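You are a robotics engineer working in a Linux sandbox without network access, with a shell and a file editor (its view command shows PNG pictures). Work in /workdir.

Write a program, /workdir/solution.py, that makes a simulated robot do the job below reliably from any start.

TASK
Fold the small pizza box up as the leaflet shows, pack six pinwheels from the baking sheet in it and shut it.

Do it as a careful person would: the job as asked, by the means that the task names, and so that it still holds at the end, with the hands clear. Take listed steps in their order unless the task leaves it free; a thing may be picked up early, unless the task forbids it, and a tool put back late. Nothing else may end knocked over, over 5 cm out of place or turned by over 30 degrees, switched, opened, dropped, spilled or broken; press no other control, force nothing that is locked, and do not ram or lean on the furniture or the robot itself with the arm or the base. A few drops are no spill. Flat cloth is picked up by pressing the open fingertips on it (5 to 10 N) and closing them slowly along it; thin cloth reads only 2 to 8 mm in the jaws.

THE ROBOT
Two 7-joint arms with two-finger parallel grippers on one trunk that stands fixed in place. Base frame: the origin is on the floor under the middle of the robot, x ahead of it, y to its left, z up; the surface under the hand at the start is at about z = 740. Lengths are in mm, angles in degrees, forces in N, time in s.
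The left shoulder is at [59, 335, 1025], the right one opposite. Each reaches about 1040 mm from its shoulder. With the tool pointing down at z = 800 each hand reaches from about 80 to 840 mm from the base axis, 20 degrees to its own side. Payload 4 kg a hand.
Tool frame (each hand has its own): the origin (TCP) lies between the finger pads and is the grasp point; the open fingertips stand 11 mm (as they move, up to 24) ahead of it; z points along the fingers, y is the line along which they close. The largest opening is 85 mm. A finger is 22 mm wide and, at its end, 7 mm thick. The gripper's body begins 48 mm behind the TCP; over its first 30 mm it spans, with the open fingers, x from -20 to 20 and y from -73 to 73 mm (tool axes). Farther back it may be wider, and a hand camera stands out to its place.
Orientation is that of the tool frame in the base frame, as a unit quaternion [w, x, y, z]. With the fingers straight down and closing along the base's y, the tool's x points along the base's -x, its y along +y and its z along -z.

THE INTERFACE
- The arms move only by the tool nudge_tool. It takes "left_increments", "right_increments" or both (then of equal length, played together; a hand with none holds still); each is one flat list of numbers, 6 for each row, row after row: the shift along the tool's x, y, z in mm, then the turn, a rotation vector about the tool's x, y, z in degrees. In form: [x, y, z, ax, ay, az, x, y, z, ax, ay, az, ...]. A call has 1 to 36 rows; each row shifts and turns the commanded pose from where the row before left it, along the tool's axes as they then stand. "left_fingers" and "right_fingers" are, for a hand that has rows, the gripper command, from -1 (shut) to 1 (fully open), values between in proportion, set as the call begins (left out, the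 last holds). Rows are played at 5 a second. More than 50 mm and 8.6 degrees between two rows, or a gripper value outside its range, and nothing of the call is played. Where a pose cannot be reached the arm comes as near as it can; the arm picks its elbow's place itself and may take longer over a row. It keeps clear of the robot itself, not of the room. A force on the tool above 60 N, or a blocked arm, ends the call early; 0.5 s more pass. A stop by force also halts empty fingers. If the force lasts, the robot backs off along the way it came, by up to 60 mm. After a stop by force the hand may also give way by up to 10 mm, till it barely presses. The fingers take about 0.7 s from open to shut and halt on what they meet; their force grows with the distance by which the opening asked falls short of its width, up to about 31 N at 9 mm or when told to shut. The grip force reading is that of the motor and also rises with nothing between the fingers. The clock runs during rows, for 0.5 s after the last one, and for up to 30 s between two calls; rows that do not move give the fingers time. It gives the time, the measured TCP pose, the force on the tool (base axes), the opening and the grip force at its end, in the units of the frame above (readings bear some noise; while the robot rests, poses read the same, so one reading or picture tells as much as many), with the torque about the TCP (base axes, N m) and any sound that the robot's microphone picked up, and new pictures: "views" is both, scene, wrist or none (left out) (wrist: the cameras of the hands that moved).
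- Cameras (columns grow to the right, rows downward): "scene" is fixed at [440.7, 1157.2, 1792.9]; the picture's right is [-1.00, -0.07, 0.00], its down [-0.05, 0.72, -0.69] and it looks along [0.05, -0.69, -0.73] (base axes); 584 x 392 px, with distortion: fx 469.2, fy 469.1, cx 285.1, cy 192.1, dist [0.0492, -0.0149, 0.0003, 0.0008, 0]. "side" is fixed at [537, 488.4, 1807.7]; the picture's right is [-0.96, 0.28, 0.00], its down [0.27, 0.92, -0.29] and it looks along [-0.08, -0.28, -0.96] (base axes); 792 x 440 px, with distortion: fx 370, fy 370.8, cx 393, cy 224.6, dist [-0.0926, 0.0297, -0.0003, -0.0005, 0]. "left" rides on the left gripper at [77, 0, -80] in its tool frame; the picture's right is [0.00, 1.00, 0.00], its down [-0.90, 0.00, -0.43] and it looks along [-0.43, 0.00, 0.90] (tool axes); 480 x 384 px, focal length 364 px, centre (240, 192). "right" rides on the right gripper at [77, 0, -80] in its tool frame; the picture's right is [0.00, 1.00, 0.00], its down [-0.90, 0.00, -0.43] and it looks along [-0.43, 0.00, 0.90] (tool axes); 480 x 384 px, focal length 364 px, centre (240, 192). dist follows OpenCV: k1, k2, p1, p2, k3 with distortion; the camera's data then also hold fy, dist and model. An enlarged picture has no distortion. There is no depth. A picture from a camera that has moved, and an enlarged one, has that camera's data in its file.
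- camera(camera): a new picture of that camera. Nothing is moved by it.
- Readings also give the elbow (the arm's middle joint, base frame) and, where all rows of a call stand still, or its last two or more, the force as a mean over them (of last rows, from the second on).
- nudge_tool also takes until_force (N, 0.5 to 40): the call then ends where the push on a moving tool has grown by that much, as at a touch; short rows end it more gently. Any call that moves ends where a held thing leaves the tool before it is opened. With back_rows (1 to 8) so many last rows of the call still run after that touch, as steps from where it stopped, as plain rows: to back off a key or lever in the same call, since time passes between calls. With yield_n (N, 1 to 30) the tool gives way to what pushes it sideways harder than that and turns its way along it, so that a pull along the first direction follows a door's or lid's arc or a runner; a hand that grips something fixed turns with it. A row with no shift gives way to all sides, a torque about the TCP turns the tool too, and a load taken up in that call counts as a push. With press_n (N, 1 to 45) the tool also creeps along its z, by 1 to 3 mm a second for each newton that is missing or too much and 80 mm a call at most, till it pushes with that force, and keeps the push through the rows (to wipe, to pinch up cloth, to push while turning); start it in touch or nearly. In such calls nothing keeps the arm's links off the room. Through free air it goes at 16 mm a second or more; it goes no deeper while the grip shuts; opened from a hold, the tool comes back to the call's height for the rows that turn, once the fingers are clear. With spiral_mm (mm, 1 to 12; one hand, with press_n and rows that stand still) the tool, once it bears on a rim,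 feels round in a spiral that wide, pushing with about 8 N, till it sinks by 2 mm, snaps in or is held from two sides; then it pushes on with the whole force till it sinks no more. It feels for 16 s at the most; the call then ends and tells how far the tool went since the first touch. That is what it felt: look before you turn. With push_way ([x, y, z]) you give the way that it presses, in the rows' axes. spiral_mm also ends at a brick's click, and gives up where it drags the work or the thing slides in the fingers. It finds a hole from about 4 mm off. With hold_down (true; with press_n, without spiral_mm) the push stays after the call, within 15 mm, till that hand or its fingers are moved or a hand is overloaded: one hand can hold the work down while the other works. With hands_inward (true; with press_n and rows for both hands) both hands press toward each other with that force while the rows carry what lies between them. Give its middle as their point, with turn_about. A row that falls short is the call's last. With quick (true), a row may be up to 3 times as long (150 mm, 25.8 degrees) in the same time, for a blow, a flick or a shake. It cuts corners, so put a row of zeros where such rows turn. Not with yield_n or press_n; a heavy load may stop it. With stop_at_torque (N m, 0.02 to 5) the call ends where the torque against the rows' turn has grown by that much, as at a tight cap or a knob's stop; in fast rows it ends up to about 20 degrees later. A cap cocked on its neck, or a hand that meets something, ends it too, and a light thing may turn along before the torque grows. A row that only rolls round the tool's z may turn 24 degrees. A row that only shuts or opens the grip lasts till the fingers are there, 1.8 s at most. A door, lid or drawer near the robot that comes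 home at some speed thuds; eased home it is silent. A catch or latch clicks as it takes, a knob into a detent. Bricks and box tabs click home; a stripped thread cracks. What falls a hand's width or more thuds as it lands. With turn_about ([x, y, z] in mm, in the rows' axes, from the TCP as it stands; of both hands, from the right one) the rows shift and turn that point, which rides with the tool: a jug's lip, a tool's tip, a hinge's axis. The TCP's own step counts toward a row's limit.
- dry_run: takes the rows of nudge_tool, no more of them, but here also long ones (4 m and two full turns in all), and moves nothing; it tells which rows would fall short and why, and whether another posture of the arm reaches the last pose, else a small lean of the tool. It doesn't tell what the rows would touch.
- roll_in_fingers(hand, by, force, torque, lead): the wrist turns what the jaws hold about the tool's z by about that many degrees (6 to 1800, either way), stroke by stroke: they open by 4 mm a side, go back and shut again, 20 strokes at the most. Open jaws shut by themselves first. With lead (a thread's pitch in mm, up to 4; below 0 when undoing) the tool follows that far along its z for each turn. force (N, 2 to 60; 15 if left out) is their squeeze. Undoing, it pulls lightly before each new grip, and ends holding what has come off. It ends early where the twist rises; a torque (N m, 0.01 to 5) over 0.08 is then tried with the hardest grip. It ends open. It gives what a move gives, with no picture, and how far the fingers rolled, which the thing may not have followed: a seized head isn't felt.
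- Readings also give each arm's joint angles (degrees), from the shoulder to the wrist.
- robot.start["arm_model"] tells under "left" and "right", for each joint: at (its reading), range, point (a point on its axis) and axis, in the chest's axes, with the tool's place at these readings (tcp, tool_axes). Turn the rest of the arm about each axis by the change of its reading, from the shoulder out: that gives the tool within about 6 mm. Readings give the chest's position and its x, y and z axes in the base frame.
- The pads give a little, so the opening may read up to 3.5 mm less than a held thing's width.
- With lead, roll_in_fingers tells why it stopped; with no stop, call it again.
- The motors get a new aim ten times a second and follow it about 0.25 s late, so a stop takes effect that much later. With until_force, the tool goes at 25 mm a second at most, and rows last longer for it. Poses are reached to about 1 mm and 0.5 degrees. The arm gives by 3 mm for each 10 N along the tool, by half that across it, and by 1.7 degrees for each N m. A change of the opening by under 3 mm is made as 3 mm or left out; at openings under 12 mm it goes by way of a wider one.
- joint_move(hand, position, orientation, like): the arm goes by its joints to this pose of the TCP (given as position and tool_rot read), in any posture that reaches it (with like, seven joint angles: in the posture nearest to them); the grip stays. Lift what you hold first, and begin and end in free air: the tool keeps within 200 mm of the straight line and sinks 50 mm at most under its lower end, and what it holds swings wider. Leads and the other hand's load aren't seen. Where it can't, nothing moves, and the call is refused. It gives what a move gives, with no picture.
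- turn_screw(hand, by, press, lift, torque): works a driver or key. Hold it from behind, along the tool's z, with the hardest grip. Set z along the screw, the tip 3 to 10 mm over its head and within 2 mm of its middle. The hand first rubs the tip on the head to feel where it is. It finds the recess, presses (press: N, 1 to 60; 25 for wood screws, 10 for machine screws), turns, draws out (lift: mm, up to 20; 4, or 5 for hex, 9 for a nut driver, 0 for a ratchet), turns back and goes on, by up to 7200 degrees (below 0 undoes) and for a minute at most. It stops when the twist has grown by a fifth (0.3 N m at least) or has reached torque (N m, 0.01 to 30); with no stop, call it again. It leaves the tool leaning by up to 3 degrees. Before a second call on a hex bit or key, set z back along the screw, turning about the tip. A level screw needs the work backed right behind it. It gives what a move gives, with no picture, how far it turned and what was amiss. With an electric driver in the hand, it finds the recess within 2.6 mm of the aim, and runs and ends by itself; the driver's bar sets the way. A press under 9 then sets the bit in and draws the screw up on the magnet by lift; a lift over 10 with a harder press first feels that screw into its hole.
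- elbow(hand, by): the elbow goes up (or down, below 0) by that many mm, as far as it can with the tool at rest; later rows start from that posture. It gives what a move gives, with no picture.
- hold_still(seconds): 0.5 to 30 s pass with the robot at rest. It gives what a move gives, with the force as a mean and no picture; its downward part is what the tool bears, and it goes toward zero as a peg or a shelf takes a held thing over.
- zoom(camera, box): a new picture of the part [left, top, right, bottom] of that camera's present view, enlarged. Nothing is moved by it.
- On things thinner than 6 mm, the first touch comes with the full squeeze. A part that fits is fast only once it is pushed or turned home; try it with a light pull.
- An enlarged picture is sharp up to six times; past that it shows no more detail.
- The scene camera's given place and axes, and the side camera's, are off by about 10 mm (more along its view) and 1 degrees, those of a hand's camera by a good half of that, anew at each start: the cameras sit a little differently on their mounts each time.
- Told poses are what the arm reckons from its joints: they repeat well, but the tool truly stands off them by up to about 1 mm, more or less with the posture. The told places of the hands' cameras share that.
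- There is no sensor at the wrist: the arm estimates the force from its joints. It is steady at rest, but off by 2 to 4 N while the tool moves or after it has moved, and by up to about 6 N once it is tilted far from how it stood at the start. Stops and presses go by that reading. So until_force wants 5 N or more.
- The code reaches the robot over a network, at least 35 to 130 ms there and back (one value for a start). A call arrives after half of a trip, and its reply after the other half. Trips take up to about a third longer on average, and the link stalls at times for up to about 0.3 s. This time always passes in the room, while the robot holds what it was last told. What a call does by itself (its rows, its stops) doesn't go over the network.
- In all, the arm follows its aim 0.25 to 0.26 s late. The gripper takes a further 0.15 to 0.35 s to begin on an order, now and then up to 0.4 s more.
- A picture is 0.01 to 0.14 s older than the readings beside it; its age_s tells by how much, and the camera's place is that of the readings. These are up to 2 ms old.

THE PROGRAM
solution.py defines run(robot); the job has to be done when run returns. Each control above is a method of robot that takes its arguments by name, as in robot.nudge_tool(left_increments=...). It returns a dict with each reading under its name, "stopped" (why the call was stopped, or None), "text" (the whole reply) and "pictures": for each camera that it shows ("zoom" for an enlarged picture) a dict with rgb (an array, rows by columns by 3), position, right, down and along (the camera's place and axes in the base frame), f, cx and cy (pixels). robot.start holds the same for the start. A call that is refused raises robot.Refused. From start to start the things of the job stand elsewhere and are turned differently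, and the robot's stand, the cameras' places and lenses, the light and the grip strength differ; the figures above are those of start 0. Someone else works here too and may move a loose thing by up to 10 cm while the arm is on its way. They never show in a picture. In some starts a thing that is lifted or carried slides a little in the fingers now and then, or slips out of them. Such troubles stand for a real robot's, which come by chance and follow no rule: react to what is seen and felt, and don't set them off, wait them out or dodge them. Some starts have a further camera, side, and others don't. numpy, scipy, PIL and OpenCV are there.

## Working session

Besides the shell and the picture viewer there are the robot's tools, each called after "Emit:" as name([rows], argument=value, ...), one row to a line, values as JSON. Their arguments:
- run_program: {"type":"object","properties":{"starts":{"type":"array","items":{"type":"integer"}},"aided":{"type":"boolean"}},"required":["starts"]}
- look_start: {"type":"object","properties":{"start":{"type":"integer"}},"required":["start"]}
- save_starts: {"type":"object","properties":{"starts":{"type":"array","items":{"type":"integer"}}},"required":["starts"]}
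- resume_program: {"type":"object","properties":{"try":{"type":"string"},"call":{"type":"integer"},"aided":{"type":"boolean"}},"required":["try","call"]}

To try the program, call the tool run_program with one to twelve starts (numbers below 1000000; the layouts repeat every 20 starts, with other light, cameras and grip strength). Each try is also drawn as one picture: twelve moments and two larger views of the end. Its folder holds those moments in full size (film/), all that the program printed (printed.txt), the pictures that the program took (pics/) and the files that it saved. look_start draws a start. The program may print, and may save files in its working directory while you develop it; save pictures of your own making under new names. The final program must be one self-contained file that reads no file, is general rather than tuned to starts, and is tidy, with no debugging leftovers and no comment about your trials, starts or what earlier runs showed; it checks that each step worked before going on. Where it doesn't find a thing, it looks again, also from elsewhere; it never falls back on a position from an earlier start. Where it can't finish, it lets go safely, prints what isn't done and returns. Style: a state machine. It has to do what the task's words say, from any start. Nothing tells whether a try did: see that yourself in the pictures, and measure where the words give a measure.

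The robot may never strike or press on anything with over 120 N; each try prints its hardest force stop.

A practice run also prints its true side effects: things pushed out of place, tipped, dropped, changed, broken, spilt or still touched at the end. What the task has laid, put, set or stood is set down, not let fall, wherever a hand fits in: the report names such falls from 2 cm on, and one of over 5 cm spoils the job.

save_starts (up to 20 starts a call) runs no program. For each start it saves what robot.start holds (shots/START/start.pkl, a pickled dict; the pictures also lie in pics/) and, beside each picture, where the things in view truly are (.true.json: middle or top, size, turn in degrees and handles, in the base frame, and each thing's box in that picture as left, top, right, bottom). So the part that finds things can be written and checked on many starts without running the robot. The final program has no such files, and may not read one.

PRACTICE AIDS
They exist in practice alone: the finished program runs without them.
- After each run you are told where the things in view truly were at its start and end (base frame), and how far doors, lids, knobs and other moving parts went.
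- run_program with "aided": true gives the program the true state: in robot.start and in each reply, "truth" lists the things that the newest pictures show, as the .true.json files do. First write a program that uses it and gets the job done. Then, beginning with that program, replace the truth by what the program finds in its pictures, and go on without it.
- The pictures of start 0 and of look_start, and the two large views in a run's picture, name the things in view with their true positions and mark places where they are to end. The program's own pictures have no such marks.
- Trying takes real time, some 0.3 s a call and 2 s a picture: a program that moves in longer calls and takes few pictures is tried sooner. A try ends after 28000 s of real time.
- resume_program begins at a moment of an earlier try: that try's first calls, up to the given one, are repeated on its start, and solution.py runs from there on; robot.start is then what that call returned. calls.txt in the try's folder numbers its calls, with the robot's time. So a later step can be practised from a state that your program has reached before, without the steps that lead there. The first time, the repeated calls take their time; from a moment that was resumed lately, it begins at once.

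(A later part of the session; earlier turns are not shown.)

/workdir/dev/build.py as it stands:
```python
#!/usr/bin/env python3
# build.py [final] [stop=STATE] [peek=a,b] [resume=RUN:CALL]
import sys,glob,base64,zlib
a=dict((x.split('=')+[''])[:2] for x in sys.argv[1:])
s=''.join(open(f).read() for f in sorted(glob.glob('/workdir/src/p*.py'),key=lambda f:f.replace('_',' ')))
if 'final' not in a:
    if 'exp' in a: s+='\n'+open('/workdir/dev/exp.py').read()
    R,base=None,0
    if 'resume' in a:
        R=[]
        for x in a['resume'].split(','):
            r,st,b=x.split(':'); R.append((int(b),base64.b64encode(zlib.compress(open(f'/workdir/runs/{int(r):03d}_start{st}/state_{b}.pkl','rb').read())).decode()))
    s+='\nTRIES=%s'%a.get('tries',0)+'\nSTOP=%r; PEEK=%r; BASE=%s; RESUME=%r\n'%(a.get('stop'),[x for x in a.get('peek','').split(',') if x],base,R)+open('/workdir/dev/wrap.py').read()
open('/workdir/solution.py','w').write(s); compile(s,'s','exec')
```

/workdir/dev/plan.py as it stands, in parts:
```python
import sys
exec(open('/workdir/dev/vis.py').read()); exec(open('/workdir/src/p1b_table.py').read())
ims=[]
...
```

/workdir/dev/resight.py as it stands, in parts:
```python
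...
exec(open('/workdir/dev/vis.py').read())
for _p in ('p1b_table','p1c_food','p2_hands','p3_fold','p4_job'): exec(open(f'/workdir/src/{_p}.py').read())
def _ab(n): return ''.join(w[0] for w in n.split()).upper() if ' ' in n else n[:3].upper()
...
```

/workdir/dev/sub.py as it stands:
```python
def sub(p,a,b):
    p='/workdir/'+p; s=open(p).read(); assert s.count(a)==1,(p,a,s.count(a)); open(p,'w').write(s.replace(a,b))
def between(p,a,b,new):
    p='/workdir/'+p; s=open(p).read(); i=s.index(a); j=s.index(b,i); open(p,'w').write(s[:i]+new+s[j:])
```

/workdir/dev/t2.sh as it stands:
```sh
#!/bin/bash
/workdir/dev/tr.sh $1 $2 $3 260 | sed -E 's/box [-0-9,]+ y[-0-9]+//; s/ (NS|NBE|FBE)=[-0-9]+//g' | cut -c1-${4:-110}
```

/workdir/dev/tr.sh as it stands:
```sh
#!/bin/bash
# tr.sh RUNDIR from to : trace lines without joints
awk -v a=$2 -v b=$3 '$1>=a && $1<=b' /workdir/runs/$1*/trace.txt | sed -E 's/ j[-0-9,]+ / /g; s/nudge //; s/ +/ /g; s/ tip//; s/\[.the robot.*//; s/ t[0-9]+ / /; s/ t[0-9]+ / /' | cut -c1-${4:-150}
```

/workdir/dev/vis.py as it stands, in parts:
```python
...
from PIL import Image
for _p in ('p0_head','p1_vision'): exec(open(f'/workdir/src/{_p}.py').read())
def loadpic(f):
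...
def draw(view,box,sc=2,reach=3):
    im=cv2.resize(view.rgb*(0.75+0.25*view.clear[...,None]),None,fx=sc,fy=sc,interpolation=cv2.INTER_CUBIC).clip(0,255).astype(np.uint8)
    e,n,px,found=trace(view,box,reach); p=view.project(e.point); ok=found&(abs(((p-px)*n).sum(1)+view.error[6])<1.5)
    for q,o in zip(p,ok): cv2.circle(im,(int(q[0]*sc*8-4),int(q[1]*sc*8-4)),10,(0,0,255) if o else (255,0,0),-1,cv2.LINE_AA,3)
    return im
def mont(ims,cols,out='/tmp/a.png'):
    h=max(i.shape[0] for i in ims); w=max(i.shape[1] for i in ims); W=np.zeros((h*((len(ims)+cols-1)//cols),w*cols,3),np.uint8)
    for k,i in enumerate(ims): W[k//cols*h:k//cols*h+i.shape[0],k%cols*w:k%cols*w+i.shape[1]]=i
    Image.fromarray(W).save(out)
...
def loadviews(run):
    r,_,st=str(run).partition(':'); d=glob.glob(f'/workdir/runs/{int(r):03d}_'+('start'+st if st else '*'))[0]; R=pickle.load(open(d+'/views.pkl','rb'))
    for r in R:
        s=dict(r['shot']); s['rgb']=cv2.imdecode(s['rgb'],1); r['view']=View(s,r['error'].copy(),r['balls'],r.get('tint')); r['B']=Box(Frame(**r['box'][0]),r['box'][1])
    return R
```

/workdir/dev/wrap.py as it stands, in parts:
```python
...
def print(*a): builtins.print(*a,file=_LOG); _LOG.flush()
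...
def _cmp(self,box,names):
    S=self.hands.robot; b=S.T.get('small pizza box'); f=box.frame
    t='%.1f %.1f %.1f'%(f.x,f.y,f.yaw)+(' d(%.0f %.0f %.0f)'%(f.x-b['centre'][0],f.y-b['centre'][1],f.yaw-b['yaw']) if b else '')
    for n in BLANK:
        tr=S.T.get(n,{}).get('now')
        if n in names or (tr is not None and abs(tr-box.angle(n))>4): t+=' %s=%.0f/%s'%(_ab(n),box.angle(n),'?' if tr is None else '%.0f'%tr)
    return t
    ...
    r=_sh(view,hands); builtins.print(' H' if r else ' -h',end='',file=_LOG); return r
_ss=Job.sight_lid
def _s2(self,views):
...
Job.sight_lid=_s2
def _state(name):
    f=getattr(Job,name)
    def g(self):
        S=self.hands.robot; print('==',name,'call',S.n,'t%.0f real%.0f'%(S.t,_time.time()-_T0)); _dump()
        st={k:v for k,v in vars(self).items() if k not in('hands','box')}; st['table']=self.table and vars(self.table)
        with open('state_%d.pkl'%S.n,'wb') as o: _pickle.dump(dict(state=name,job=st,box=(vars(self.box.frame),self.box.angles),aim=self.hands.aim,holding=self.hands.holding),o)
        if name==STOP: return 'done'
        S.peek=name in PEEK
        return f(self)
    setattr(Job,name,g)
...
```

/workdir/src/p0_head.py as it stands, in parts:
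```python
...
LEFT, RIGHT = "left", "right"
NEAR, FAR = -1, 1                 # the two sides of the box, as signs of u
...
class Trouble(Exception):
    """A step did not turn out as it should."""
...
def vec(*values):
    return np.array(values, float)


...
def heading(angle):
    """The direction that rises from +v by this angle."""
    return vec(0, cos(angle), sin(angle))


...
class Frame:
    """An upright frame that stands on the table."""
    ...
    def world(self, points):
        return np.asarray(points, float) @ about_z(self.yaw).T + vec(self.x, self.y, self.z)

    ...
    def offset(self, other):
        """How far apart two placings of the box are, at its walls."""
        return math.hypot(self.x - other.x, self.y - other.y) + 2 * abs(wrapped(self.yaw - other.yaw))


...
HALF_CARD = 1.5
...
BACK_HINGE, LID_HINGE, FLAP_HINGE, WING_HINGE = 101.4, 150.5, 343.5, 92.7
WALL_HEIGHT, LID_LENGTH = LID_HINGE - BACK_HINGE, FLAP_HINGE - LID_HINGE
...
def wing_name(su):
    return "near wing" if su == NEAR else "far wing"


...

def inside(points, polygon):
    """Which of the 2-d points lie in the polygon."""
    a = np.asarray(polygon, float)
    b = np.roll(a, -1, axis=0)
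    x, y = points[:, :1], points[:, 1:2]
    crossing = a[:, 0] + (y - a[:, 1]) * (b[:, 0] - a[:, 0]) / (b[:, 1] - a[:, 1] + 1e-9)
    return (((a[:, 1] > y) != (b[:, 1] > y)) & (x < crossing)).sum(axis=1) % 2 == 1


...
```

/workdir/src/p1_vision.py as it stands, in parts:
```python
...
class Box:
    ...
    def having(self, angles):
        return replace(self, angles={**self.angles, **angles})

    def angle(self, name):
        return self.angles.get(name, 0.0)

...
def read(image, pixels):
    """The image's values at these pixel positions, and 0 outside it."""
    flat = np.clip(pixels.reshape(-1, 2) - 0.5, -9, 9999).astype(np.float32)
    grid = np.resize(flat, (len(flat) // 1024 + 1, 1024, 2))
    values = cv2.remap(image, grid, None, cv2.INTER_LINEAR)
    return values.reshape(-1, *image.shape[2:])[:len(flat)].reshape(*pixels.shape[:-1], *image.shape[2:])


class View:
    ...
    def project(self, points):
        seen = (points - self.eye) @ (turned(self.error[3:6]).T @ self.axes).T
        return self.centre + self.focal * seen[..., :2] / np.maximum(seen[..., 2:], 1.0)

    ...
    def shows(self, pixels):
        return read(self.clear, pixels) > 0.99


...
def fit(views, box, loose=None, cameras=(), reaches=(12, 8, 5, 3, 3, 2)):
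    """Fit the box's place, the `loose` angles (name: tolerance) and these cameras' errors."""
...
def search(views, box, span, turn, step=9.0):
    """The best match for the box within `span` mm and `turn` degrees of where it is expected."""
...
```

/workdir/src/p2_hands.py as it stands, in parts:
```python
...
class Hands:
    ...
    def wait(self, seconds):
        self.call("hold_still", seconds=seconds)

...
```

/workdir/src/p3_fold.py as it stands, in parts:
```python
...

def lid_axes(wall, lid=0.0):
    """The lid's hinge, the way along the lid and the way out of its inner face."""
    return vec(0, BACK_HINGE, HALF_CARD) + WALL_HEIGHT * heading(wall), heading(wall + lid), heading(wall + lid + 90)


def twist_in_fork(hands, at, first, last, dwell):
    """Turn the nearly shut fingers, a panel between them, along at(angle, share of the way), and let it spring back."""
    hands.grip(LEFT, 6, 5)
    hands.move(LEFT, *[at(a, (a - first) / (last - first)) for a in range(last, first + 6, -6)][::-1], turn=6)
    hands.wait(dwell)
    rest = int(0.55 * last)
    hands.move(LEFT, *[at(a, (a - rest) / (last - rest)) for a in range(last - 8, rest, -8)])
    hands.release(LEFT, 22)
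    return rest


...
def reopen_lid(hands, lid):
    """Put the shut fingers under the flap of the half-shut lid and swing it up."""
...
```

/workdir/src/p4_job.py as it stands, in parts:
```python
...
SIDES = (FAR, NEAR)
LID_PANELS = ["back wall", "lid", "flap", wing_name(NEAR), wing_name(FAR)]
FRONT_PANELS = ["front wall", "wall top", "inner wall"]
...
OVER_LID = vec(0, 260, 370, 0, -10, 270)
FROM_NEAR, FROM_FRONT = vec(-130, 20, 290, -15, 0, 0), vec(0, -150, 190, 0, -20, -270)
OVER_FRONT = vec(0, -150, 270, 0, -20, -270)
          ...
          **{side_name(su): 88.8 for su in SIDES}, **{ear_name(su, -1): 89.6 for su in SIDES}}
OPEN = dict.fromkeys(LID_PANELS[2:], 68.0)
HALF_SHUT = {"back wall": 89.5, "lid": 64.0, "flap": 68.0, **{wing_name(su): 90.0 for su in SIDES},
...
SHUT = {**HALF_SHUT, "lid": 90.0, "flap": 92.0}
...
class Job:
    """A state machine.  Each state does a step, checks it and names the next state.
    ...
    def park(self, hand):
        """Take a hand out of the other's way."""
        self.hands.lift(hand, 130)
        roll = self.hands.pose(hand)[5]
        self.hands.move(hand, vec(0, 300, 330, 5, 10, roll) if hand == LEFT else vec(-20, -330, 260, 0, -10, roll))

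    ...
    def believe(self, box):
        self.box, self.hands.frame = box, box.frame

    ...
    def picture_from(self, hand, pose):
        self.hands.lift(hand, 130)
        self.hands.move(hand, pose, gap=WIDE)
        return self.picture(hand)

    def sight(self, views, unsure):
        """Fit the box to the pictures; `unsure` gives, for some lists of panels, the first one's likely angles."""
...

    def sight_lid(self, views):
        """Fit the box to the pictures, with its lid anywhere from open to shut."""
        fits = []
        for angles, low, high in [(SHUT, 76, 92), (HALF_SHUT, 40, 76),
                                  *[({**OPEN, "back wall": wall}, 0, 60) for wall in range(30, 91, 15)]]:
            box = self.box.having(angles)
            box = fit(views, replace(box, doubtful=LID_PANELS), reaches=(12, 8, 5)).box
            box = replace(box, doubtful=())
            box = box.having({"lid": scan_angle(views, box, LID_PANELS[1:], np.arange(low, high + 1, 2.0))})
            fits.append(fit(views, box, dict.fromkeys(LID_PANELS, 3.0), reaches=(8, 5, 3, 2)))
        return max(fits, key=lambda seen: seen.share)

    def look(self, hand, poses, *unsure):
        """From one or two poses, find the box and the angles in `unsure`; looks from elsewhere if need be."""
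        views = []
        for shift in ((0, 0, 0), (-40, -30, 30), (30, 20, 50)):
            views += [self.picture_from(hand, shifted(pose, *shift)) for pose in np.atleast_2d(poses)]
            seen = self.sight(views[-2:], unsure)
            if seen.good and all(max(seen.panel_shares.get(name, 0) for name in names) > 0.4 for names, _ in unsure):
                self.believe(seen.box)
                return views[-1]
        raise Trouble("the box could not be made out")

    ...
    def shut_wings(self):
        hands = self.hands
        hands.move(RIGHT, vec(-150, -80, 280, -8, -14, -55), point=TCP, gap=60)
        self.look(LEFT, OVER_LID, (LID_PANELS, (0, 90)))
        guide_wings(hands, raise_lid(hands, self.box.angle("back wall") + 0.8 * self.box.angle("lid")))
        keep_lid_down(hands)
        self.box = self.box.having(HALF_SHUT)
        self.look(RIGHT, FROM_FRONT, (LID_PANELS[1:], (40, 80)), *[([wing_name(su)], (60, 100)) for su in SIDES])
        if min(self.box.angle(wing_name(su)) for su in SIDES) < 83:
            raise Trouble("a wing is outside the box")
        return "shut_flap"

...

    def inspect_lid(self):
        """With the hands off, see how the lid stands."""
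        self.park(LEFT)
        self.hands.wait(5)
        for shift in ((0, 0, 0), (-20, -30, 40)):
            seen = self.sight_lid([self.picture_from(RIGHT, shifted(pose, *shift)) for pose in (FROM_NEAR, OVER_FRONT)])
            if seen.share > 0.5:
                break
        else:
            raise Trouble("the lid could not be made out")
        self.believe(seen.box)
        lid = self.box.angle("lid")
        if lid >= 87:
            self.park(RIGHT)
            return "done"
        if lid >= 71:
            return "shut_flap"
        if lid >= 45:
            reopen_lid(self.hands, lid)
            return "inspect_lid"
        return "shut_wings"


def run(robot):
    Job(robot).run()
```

View /tmp/a.png

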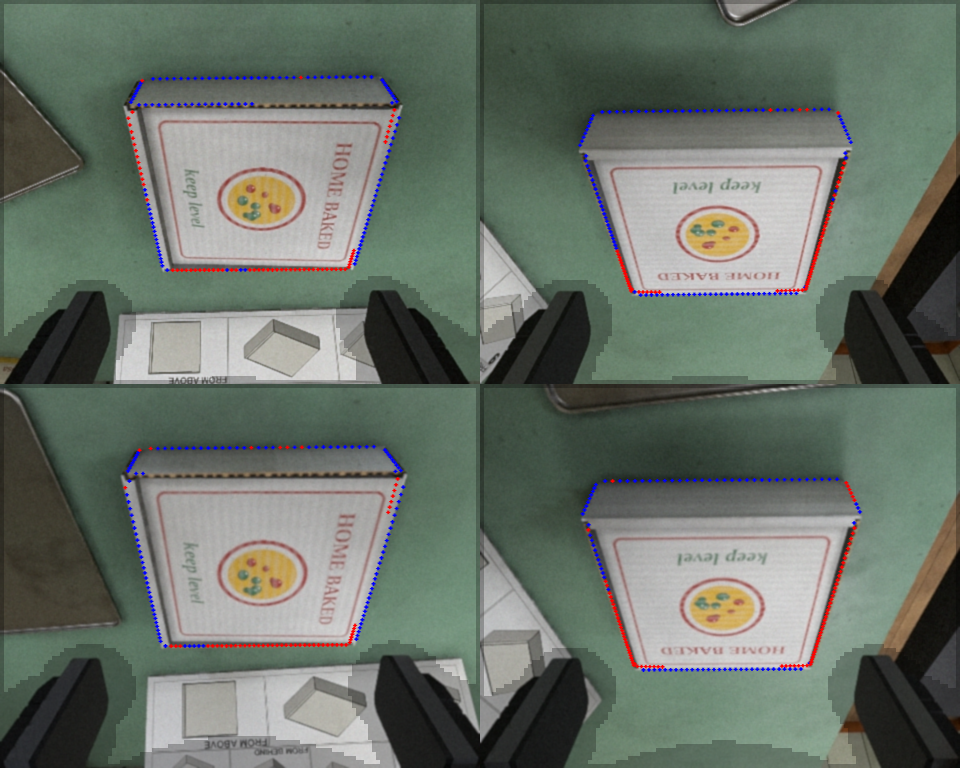

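```bash
cd /workdir && python3 - <<'E'
exec(open('dev/sub.py').read())
between('src/p3_fold.py','def lid_axes','def twist_in_fork','')
sub('src/p0_head.py','def inside(points','''def lid_axes(wall, lid=0.0):
    """The lid's hinge, the way along the lid and the way out of its inner face."""
    return vec(0, BACK_HINGE, HALF_CARD) + WALL_HEIGHT * heading(wall), heading(wall + lid), heading(wall + lid + 90)


def inside(points''')
open('src/p1_vision.py','a').write('''

def lid_angle(views, box):
    """The angle of the lid at which two pictures agree on the print on its outer face; None if they never do."""
    across, along = (grid[..., None] for grid in np.meshgrid(np.arange(-84, 85, 2.0), np.arange(10, 185, 2.0)))

    def likeness(lid):
        hinge, length, face = lid_axes(90, lid)
        points = box.frame.world(hinge + across * U + along * length - HALF_CARD * face)
        pixels = [view.project(points) for view in views]
        shown = views[0].shows(pixels[0]) & views[1].shows(pixels[1])
        faces = [read(view.white, at) for view, at in zip(views, pixels)]
        prints = [(cv2.GaussianBlur(each, (0, 0), 1.5) - cv2.GaussianBlur(each, (0, 0), 8))[shown] for each in faces]
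        return np.corrcoef(*prints)[0, 1] if shown.mean() > 0.4 else 0.0

    score, lid = max((likeness(lid), lid) for lid in range(40, 96))
    return lid if score > 0.6 else None
''')
between('src/p4_job.py','    def sight_lid','    def look(','')
s=open('src/p4_job.py').read()
i=s.index('    def inspect_lid'); j=s.index('\n\ndef run(robot)')
s=s[:i]+'''    def inspect_lid(self):
        """With the hands off, see how the lid stands."""
        self.park(LEFT)
        self.hands.wait(5)
        views = [self.picture_from(RIGHT, pose) for pose in (FROM_NEAR, OVER_FRONT)]
        frame = fit(views, replace(self.box.having(SHUT), doubtful=LID_PANELS), reaches=(12, 8, 5, 3)).box.frame
        self.believe(replace(self.box, frame=frame))
        lid = lid_angle(views, self.box)
        if lid is None:
            self.box = self.box.having(STANDING)
            return "shut_wings"
        if lid >= 87:
            self.park(RIGHT)
            return "done"
        if lid >= 71:
            return "shut_flap"
        reopen_lid(self.hands, lid)
        return "inspect_lid"
'''+s[j:]
s=s.replace('OPEN = dict.fromkeys(LID_PANELS[2:], 68.0)','STANDING = {"back wall": 60.0, "lid": 25.0, **dict.fromkeys(LID_PANELS[2:], 68.0)}')
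s=s.replace('self.look(LEFT, OVER_LID, (LID_PANELS, (0, 90)))','self.look(LEFT, OVER_LID, (LID_PANELS, (0, 90)), (LID_PANELS[1:], (0, 44)))')
open('src/p4_job.py','w').write(s)
w=open('dev/wrap.py').read()
i=w.index('_ss=Job.sight_lid'); j=w.index('def _state')
w=w[:i]+'''_la=lid_angle
def lid_angle(views,box):
    r=_la(views,box); print(' v%d shut 0.00'%views[-1].id,_cmp(JOB,box.having({'lid':r or 0}),['lid'])); return r
'''+w[j:]
open('dev/wrap.py','w').write(w)
E
cat > /tmp/a.py <<'E'
import sys
exec(open('dev/vis.py').read().replace("exec(open(f'/workdir/src/{_p}.py').read())","exec(open(f'/workdir/src/{_p}.py').read().replace('return lid if score > 0.6 else None','return lid,round(score,2),[round(likeness(lid+d),2) for d in (-8,-4,-2,2,4)]'))"))
for _p in ('p1b_table','p1c_food','p2_hands','p3_fold','p4_job'): exec(open(f'/workdir/src/{_p}.py').read())
for run in sys.argv[1:]:
    A=loadviews(run); R=A[-2:]; B=R[0]['B']; views=[r['view'] for r in R]
    t=time.time(); f=fit(views, replace(B.having(SHUT), doubtful=LID_PANELS), reaches=(12, 8, 5, 3)); T=R[-1]['T']
    print(run,'%.2f %.1f'%(f.share,f.box.frame.offset(B.frame)),lid_angle(views,f.box),{k:round(T[k]['now']) for k in LID_PANELS[:2] if k in T},'%.1fs'%(time.time()-t),end=' | ')
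    r=[r for r in A if r.get('unsure') and r['unsure'][0][0][0]=='back wall'][-1]; J=Job.__new__(Job); J.box=r['B']
    s=J.sight([r['view']],((LID_PANELS, (0, 90)), (LID_PANELS[1:], (0, 44)))); print('%.2f'%s.share,[round(s.box.angle(k),1) for k in LID_PANELS[:2]],[round(r['B'].angle(k),1) for k in LID_PANELS[:2]])
E
python3 /tmp/a.py 79:37 72:21 72:30 72:34 72:36 72:38 72:39 71:3 71:11 2>&1 | sed 's/np.float64//g'
```

```text
79:37 0.45 4.3 (64, (0.91), [(0.17), (0.16), (0.55), (0.62), (0.36)]) {'lid': 64} 0.2s | 0.83 [(31.8), (-3.7)] [(29.5), 0.0]
72:21 0.56 0.8 (92, (0.98), [(0.37), (0.63), (0.82), (0.79), (0.6)]) {'lid': 92} 0.2s | 0.88 [(24.5), (0.6)] [(24.2), 0.0]
72:30 0.53 0.9 (92, (0.96), [(0.34), (0.63), (0.83), (0.73), (0.55)]) {'lid': 92} 0.2s | 0.88 [(29.7), (-2.5)] [(28.6), 0.0]
72:34 0.64 2.3 (92, (0.97), [(0.35), (0.62), (0.83), (0.75), (0.56)]) {'lid': 92} 0.2s | 0.91 [(30.6), (-2.7)] [(29.2), 0.0]
72:36 0.61 0.7 (92, (0.97), [(0.35), (0.63), (0.83), (0.74), (0.56)]) {'lid': 92} 0.2s | 0.80 [(30.7), (-2.5)] [(29.7), 0.0]
72:38 0.69 0.9 (92, (0.98), [(0.35), (0.62), (0.83), (0.75), (0.56)]) {'lid': 91} 0.2s | 0.82 [(32.2), (-2.1)] [(31.2), 0.0]
72:39 0.49 2.7 (92, (0.98), [(0.35), (0.64), (0.86), (0.77), (0.59)]) {'lid': 91} 0.2s | 0.87 [(20.2), (-2.7)] [(18.8), 0.0]
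71:3 0.60 1.8 (92, (0.98), [(0.32), (0.61), (0.83), (0.77), (0.59)]) {'lid': 92} 0.2s | 0.87 [(31.8), (-2.6)] [(30.5), 0.0]
71:11 0.70 1.2 (91, (0.98), [(0.32), (0.59), (0.76), (0.83), (0.6)]) {'lid': 91} 0.2s | 0.75 [(28.9), (3.5)] [(29.5), 0.0]
```

```bash
cd /workdir && cat > dev/exp.py <<'E'
_sf=Job.shut_flap
def _shut_flap(self):
    if not getattr(self,'once',0):
        self.once=1; raise Trouble('test')
    return _sf(self)
Job.shut_flap=_shut_flap
E
tail -2 runs/079_start37/calls.txt | cut -c1-100; python3 dev/build.py exp tries=4 resume=79:37:524
```

```text
549 1010.1 s nudge_tool
550 1010.2 s camera
```

Emit:
resume_program(try="079_start37", call=524, aided=true)

```text
start 37: the program ran to its end; ended at 1160 s after 102 calls; force stops 1, the hardest at 66 N; side effects: none; picture: runs/080_start37/film.png
truly, at the start (base frame, mm): small pizza box middle [401.0, 255.0, 741.0], turned 2.0 degrees; pinwheel middle [447.0, -149.0, 755.0], turned 122.0 degrees; small pizza box inside top [401.0, 256.0, 743.0], turned 2.0 degrees; pinwheel middle [307.0, -38.0, 755.0], turned 175.0 degrees; pinwheel middle [369.0, -132.0, 755.0], turned -98.0 degrees; pinwheel middle [464.0, -73.0, 755.0], turned 179.0 degrees; pinwheel middle [291.0, -114.0, 755.0], turned 57.0 degrees; pinwheel middle [386.0, -55.0, 755.0], turned 68.0 degrees; small pizza box right side middle [522.0, 258.0, 741.0], turned to 0.0 degrees (shut 90.0, open 0.0); small pizza box right front ear middle [526.0, 131.0, 741.0], turned to -0.0 degrees (shut 90.0, open 0.0); pizza box leaflet middle [712.0, 305.0, 873.0], turned -101.0 degrees; small pizza box front wall middle [405.0, 128.0, 741.0], turned to -0.0 degrees (shut 90.0, open 0.0); small pizza box wall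 top middle [406.0, 100.0, 741.0], turned to -0.0 degrees (shut 90.0, open 0.0); small pizza box right back ear middle [518.0, 384.0, 741.0], turned to 0.0 degrees (shut 90.0, open 0.0); small pizza box inner wall middle [407.0, 73.0, 741.0], turned to 0.0 degrees (shut 90.0, open 0.0); small pizza box back wall middle [397.0, 381.0, 741.0], turned to -0.0 degrees (shut 90.0, open 0.0)
truly, at the end (base frame, mm): small pizza box middle [396.0, 97.0, 741.0], turned 9.0 degrees; pinwheel middle [442.0, 144.0, 754.0], turned 74.0 degrees; small pizza box inside top [395.0, 99.0, 743.0], turned 9.0 degrees; pinwheel middle [388.0, 137.0, 754.0], turned -179.0 degrees; pinwheel middle [332.0, 127.0, 754.0], turned -176.0 degrees; pinwheel middle [452.0, 76.0, 754.0], turned 61.0 degrees; pinwheel middle [397.0, 68.0, 754.0], turned -94.0 degrees; pinwheel middle [344.0, 59.0, 754.0], turned 128.0 degrees; small pizza box lid flap middle [371.0, 255.0, 976.0], turned to 67.3 degrees (shut 90.0, open 0.0); small pizza box lid middle [372.0, 252.0, 870.0], turned to 34.3 degrees (shut 90.0, open 0.0); small pizza box right lid wing middle [473.0, 250.0, 877.0], turned to 67.2 degrees (shut 90.0, open 0.0); small pizza box left lid wing middle [278.0, 220.0, 877.0], turned to 72.4 degrees (shut 90.0, open 0.0); baking sheet middle [380.0, -113.0, 744.0], turned 84.0 degrees; small pizza box wall top middle [411.0, 0.0, 791.0], turned to 80.0 degrees (shut 90.0, open 0.0)
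truly, parts that move: small pizza box right side turns from 90 (shut) to 0 (open) degrees: 0 at the start, 0 to 90.7 on the way, 90.5 at the end; small pizza box right front ear turns from 90 (shut) to 0 (open) degrees: -0 at the start, -0 to -0 on the way, -0 at the end; small pizza box front wall turns from 90 (shut) to 0 (open) degrees: -0 at the start, -0 to 90 on the way, 89.5 at the end; small pizza box wall top turns from 90 (shut) to 0 (open) degrees: -0 at the start, -0 to 87.8 on the way, 80 at the end; small pizza box right back ear turns from 90 (shut) to 0 (open) degrees: 0 at the start, 0 to 89.6 on the way, 87.1 at the end; small pizza box inner wall turns from 90 (shut) to 0 (open) degrees: 0 at the start, 0 to 92.9 on the way, 92.2 at the end; small pizza box back wall turns from 90 (shut) to 0 (open) degrees: -0 at the start, -0 to 89.5 on the way, 44 at the end; small pizza box lid flap turns from 90 (shut) to 0 (open) degrees: 0 at the start, 0 to 116.3 on the way, 67.3 at the end
```

```bash
cd /workdir && cat runs/080_start37/log.txt | cut -c1-150; dev/t2.sh 080_start37 543 900 200 | sed -E 's/ (NFE|FFE|FS|IW|WT)=[0-9]+//g; s/ FW=90//' | grep -v camer | cut -c1-100 | head -70
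```

```text
== shut_flap call 524 t0 real492
shut_flap: test
 v1 c536 l 0.85 1.93 392.1 113.3 3.2 d(1 -14 0)
 v3 c542 l 0.87 0.93 391.4 129.9 3.2 d(0 3 0)
== inspect_lid call 542 t971 real535
 v5 shut 0.00 392.8 126.4 2.7 d(2 -1 -0) LID=64/64
== inspect_lid call 554 t1009 real563
 v7 shut 0.00 392.3 126.2 2.6 d(1 -1 -0) LID=0/32 NW=88/72 FW=88/67
== shut_wings call 562 t1026 real576
 v8 c566 l 0.70 1.40 390.7 129.0 3.1 d(-0 2 0) BW=41/? LID=29/32 NW=67/72
  stop 573 stopped in row 16 (left hand): the force on the tool passed its limit at 66 N (the readings are from after the
shut_wings: stopped in row 16 (left hand): the force on the tool passed its limit at 66 N (the readings are from after the stop); the commanded pose i
 v10 c585 l 0.33 0.75 309.2 83.2 8.2 d(-87 -14 -1) WT=85/80 LID=29/34 NW=67/72 FBE=93/87
 v12 c591 l 0.41 0.78 303.1 89.5 -0.2 d(-93 -8 -9) WT=85/80 LID=29/34 NW=67/72
 v14 c597 l 0.29 1.28 307.6 79.9 -0.5 d(-88 -17 -9) WT=85/80 LID=29/34 NW=67/72
inspect_lid: the box could not be made out
 v16 c608 l 0.40 0.88 307.4 82.9 -0.3 d(-89 -14 -9) WT=85/80 LID=29/34 NW=67/72 FBE=98/87
 v18 c614 l 0.41 0.79 303.6 88.6 -0.0 d(-92 -8 -9) WT=85/80 LID=29/34 NW=67/72
 v20 c620 l 0.29 0.80 391.0 141.3 9.0 d(-5 44 0) WT=85/80 LID=29/34 NW=67/72
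inspect_lid: the box could not be made out
Not done: inspect lid and the steps after it.
end call 626 t1160 real696
543 l 1.6 301.5 331.1 F 1 -0 -0 g85.2 f0 e3  BW=90 LID=64 FW=87 NW=87 FLA=67 
544 hold_  BW=90 LID=64 FW=87 NW=87 FLA=67 
545 r -131.6 18.5 287.3 F -3 -2 -1 g85.2 f0 e3  NW=87 FLA=67 LID=64 BW=90 FW=87 
546 r -132.2 19.3 287.4 F -2 -2 0 g85.2 f0 e3  NW=87 FLA=67 LID=64 BW=90 FW=87 
548 r -0.6 -150.6 268.3 F -0 -3 2 g85.2 f0 e2  FLA=67 LID=64 FW=89 FW=87 NW=87 
549 r -0.8 -150.5 268.2 F -0 -3 2 g85.2 f0 e2  FLA=67 LID=64 FW=89 NW=87 FW=87 
551 r -1.2 -155.8 210.9 F -5 -3 2 g0.0 f30 e2  FLA=67 FW=89 LID=64 NW=87 FW=87 
552 r -0.4 -155.8 110.1 F -3 -4 2 g0.0 f30 e3  FLA=67 FW=89 LID=64 FW=87 NW=87 
553 r -1.7 33.8 231.7 F 0 -1 -2 g0.0 f29 e3  FLA=67 LID=32 NW=72 FW=67 
554 r -2.5 -26.8 292.7 F -1 -0 1 g0.0 f29 e3  FLA=67 LID=32 NW=72 FW=67 FW=89 
555 l 1.4 300.6 331.5 F -0 -1 2 g85.2 f0 e2  FLA=67 LID=32 NW=72 FW=67 FW=89 
556 hold_  FLA=67 LID=32 NW=72 FW=67 FW=89 
557 r -133.2 19.3 287.3 F -0 -2 1 g85.2 f0 e4  FLA=67 NW=72 LID=32 FW=67 
558 r -132.6 19.2 287.5 F -1 -1 1 g85.2 f0 e4  FLA=67 NW=72 LID=32 FW=67 
560 r -1.5 -150.3 268.6 F -2 -2 0 g85.2 f0 e2  FLA=67 LID=32 FW=89 FW=67 NW=72 
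561 r -1.7 -150.4 268.4 F -2 -0 1 g85.2 f0 e2  FLA=67 LID=32 FW=89 FW=67 NW=72 
563 r -149.7 -76.5 253.7 F -0 -2 2 g60.5 f0 e3  FLA=67 LID=32 NW=72 FW=67 FW=89 
564 l 1.4 260.2 371.5 F 0 0 2 g85.2 f0 e2  FLA=67 NW=72 LID=32 FW=89 FW=67 
565 l 1.4 260.5 371.0 F 0 0 2 g85.2 f0 e2  FLA=67 NW=72 LID=32 FW=67 FW=89 
567 l 102.4 249.7 257.3 F -1 1 2 g60.5 f0 e2  FLA=67 FW=67 LID=32 NW=72 FW=89 
568 l 101.9 211.1 173.4 F -1 1 2 g60.5 f0 e1  FW=67 FLA=67 LID=32 NW=72 BW=39 
569 l 92.4 83.5 201.7 F -0 1 2 g60.5 f0 e1  FW=67 FLA=67 LID=41 NW=72 BW=60 
570 r -101.7 91.8 287.1 F 0 -2 0 g60.5 f0 e4  FW=67 FLA=67 LID=41 NW=72 BW=60 
571 r -101.3 97.0 195.5 F -1 -1 1 g60.5 f0 e4  NW=72 FW=67 FLA=67 LID=41 
572 l 71.4 83.3 201.0 F 3 -1 2 g60.7 f1 e1 r tip -76.1 85.6 194.4 F -4 -2 2 g60.5 f1 e5  FLA=67 NW=9
573 l 77.8 6.9 169.5 F -2 1 11 g62.4 f17 e68 r tip -71.8 12.8 150.8 F -1 -6 3 g59.5 f2 e55  NW=95 FW
574 r -71.6 12.8 151.0 F -1 -3 -0 g79.7 f0 e0  NW=80 FW=86 FLA=67 LID=57 
575 r -72.1 14.8 318.8 F -2 -3 0 g79.2 f0 e2  FW=86 FLA=67 LID=57 NW=72 BW=64 
576 l 78.1 6.9 169.6 F -1 0 1 g82.8 f0 e0  FW=67 FLA=67 LID=51 NW=72 BW=66 
577 l 77.1 7.0 316.1 F 0 1 2 g82.8 f0 e4  FLA=67 NW=72 FW=67 LID=34 
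578 joint r 64.0 -463.7 295.5 F 0 -2 1 g79.2 f0 e487  FLA=67 FW=67 LID=34 NW=72 BW=44 
579 joint l 91.5 36.0 316.1 F 1 -0 2 g82.8 f0 e31  FLA=67 FW=67 LID=34 NW=72 BW=44 
580 l -0.1 100.2 370.1 F 1 1 2 g85.2 f0 e0  FLA=67 LID=34 FW=67 NW=72 BW=44 
581 l 0.1 100.1 370.0 F 1 1 2 g85.2 f0 e0  FLA=67 LID=34 FW=67 NW=72 BW=44 
583 l -0.5 298.9 369.7 F 0 -0 2 g85.2 f0 e1  FLA=67 LID=34 FW=67 NW=72 BW=44 
584 l -0.8 300.0 369.7 F 1 -1 2 g85.2 f0 e1  FLA=67 LID=34 FW=67 NW=72 BW=44 
586 l -40.5 69.2 400.0 F -0 0 1 g85.2 f0 e1  FLA=67 NW=72 LID=34 FW=67 BW=44 
587 l -40.4 69.6 400.1 F -0 0 1 g85.2 f0 e1  FLA=67 NW=72 LID=34 FW=67 BW=44 
589 l -41.0 269.9 399.4 F 1 1 2 g85.2 f0 e1  FLA=67 LID=34 NW=72 FW=67 
590 l -40.8 269.6 399.7 F 1 1 2 g85.2 f0 e1  FLA=67 LID=34 NW=72 FW=67 
592 l 28.9 119.3 419.8 F -0 1 1 g85.2 f0 e1  FLA=67 FW=67 LID=34 NW=72 BW=44 
593 l 30.0 119.8 420.0 F -0 1 1 g85.2 f0 e0  FLA=67 FW=67 LID=34 NW=72 BW=44 
595 l 29.1 320.0 419.9 F 0 -1 2 g85.2 f0 e1  FLA=67 LID=34 FW=67 NW=72 
596 l 29.0 319.7 420.1 F -0 -1 2 g85.2 f0 e1  FLA=67 LID=34 FW=67 NW=72 
598 l 29.1 319.7 420.0 F 0 -1 2 g85.2 f0 e1  FLA=67 LID=34 FW=67 NW=72 
599 r 64.2 -463.1 295.9 F -2 -2 2 g85.2 f0 e1  FLA=67 LID=34 FW=67 NW=72 
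600 r 64.1 -463.0 320.2 F -2 -1 1 g85.2 f0 e0  FLA=67 LID=34 FW=67 NW=72 
601 joint r 63.8 -463.2 295.6 F -3 -2 1 g85.2 f0 e24  FLA=67 LID=34 FW=67 NW=72 
602 joint l 91.0 36.5 315.8 F 0 1 2 g85.2 f0 e308  FLA=67 FW=67 LID=34 NW=72 BW=44 
603 l 0.6 99.6 370.0 F 1 1 0 g85.2 f0 e1  FLA=67 LID=34 FW=67 NW=72 BW=44 
604 l 0.6 99.7 370.0 F 1 1 0 g85.2 f0 e1  FLA=67 LID=34 FW=67 NW=72 BW=44 
606 l 0.6 299.0 368.9 F -0 -1 0 g85.2 f0 e1  FLA=67 LID=34 FW=67 NW=72 BW=44 
607 l 0.0 299.9 369.2 F -0 -1 1 g85.2 f0 e1  FLA=67 LID=34 FW=67 NW=72 BW=44 
609 l -40.1 69.1 399.4 F -1 0 2 g85.2 f0 e1  FLA=67 NW=72 LID=34 FW=67 BW=44 
610 l -40.0 69.6 399.8 F -1 0 2 g85.2 f0 e0  FLA=67 NW=72 LID=34 FW=67 BW=44 
612 l -40.0 268.9 398.9 F -0 -0 2 g85.2 f0 e1  FLA=67 LID=34 NW=72 FW=67 
613 l -40.2 269.6 398.8 F -0 -0 2 g85.2 f0 e1  FLA=67 LID=34 NW=72 FW=67 
615 l 30.2 120.7 419.8 F 0 0 1 g85.2 f0 e1  FLA=67 FW=67 LID=34 NW=72 BW=44 
616 l 30.7 119.9 419.7 F -1 0 2 g85.2 f0 e1  FLA=67 FW=67 LID=34 NW=72 BW=44 
618 l 29.7 320.5 419.2 F 1 1 1 g85.2 f0 e1  FLA=67 LID=34 FW=67 NW=72 
619 l 29.6 319.9 419.1 F 1 1 1 g85.2 f0 e1  FLA=67 LID=34 FW=67 NW=72 
621 l 29.6 319.9 419.1 F 1 1 1 g85.2 f0 e1  FLA=67 LID=34 FW=67 NW=72 
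622 r 64.2 -463.1 295.9 F -1 -1 0 g85.2 f0 e0  FLA=67 LID=34 FW=67 NW=72 
623 r 64.5 -463.0 320.2 F -0 -1 -2 g85.2 f0 e0  FLA=67 LID=34 FW=67 NW=72 
624 r 64.5 -463.1 319.7 F -0 -1 -2 g85.2 f0 e0  FLA=67 LID=34 FW=67 NW=72 
625 r 64.5 -463.0 320.7 F 0 -1 -1 g85.2 f0 e1  FLA=67 LID=34 FW=67 NW=72 
626 l 29.6 319.9 419.1 F 1 0 1 g85.2 f0 e0  FLA=67 LID=34 FW=67 NW=72 
```

```bash
cd /workdir && cat > /tmp/a.py <<'E'
exec(open('dev/vis.py').read())
LID_PANELS=["back wall", "lid", "flap", wing_name(NEAR), wing_name(FAR)]
R=loadviews('80:37')[9:11]; views=[r['view'] for r in R]; B=replace(R[0]['B'],doubtful=LID_PANELS)
print(B.frame,{k:round(a) for k,a in B.angles.items()})
s=search(views,B,135,36); print(s.frame)
g=fit(views,replace(B,frame=Frame(396,96,9)),reaches=(5,3,2)); print(g.box.frame,g.share,g.spread)
mont([draw(v,b,1) for b in (s,g.box) for v in views],2)
E
python3 /tmp/a.py | sed 's/np.float64//g'
```

```text
Frame(x=(390.71456608154205), y=(128.95370973887282), yaw=(3.094293189795744), z=740.0) {'far side': 89, 'far front ear': 90, 'far back ear': 90, 'near side': 89, 'near front ear': 90, 'near back ear': 90, 'wall top': 85, 'front wall': 90, 'inner wall': 94, 'back wall': 41, 'far wing': 68, 'near wing': 67, 'flap': 65, 'lid': 29}
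Frame(x=(300.71456608154205), y=(74.95370973887282), yaw=(9.094293189795744), z=740.0)
Frame(x=(394.8036487879203), y=(95.87443580750191), yaw=(8.618387490803357), z=740.0) 0.49038461538461536 0.5061210232134553
```

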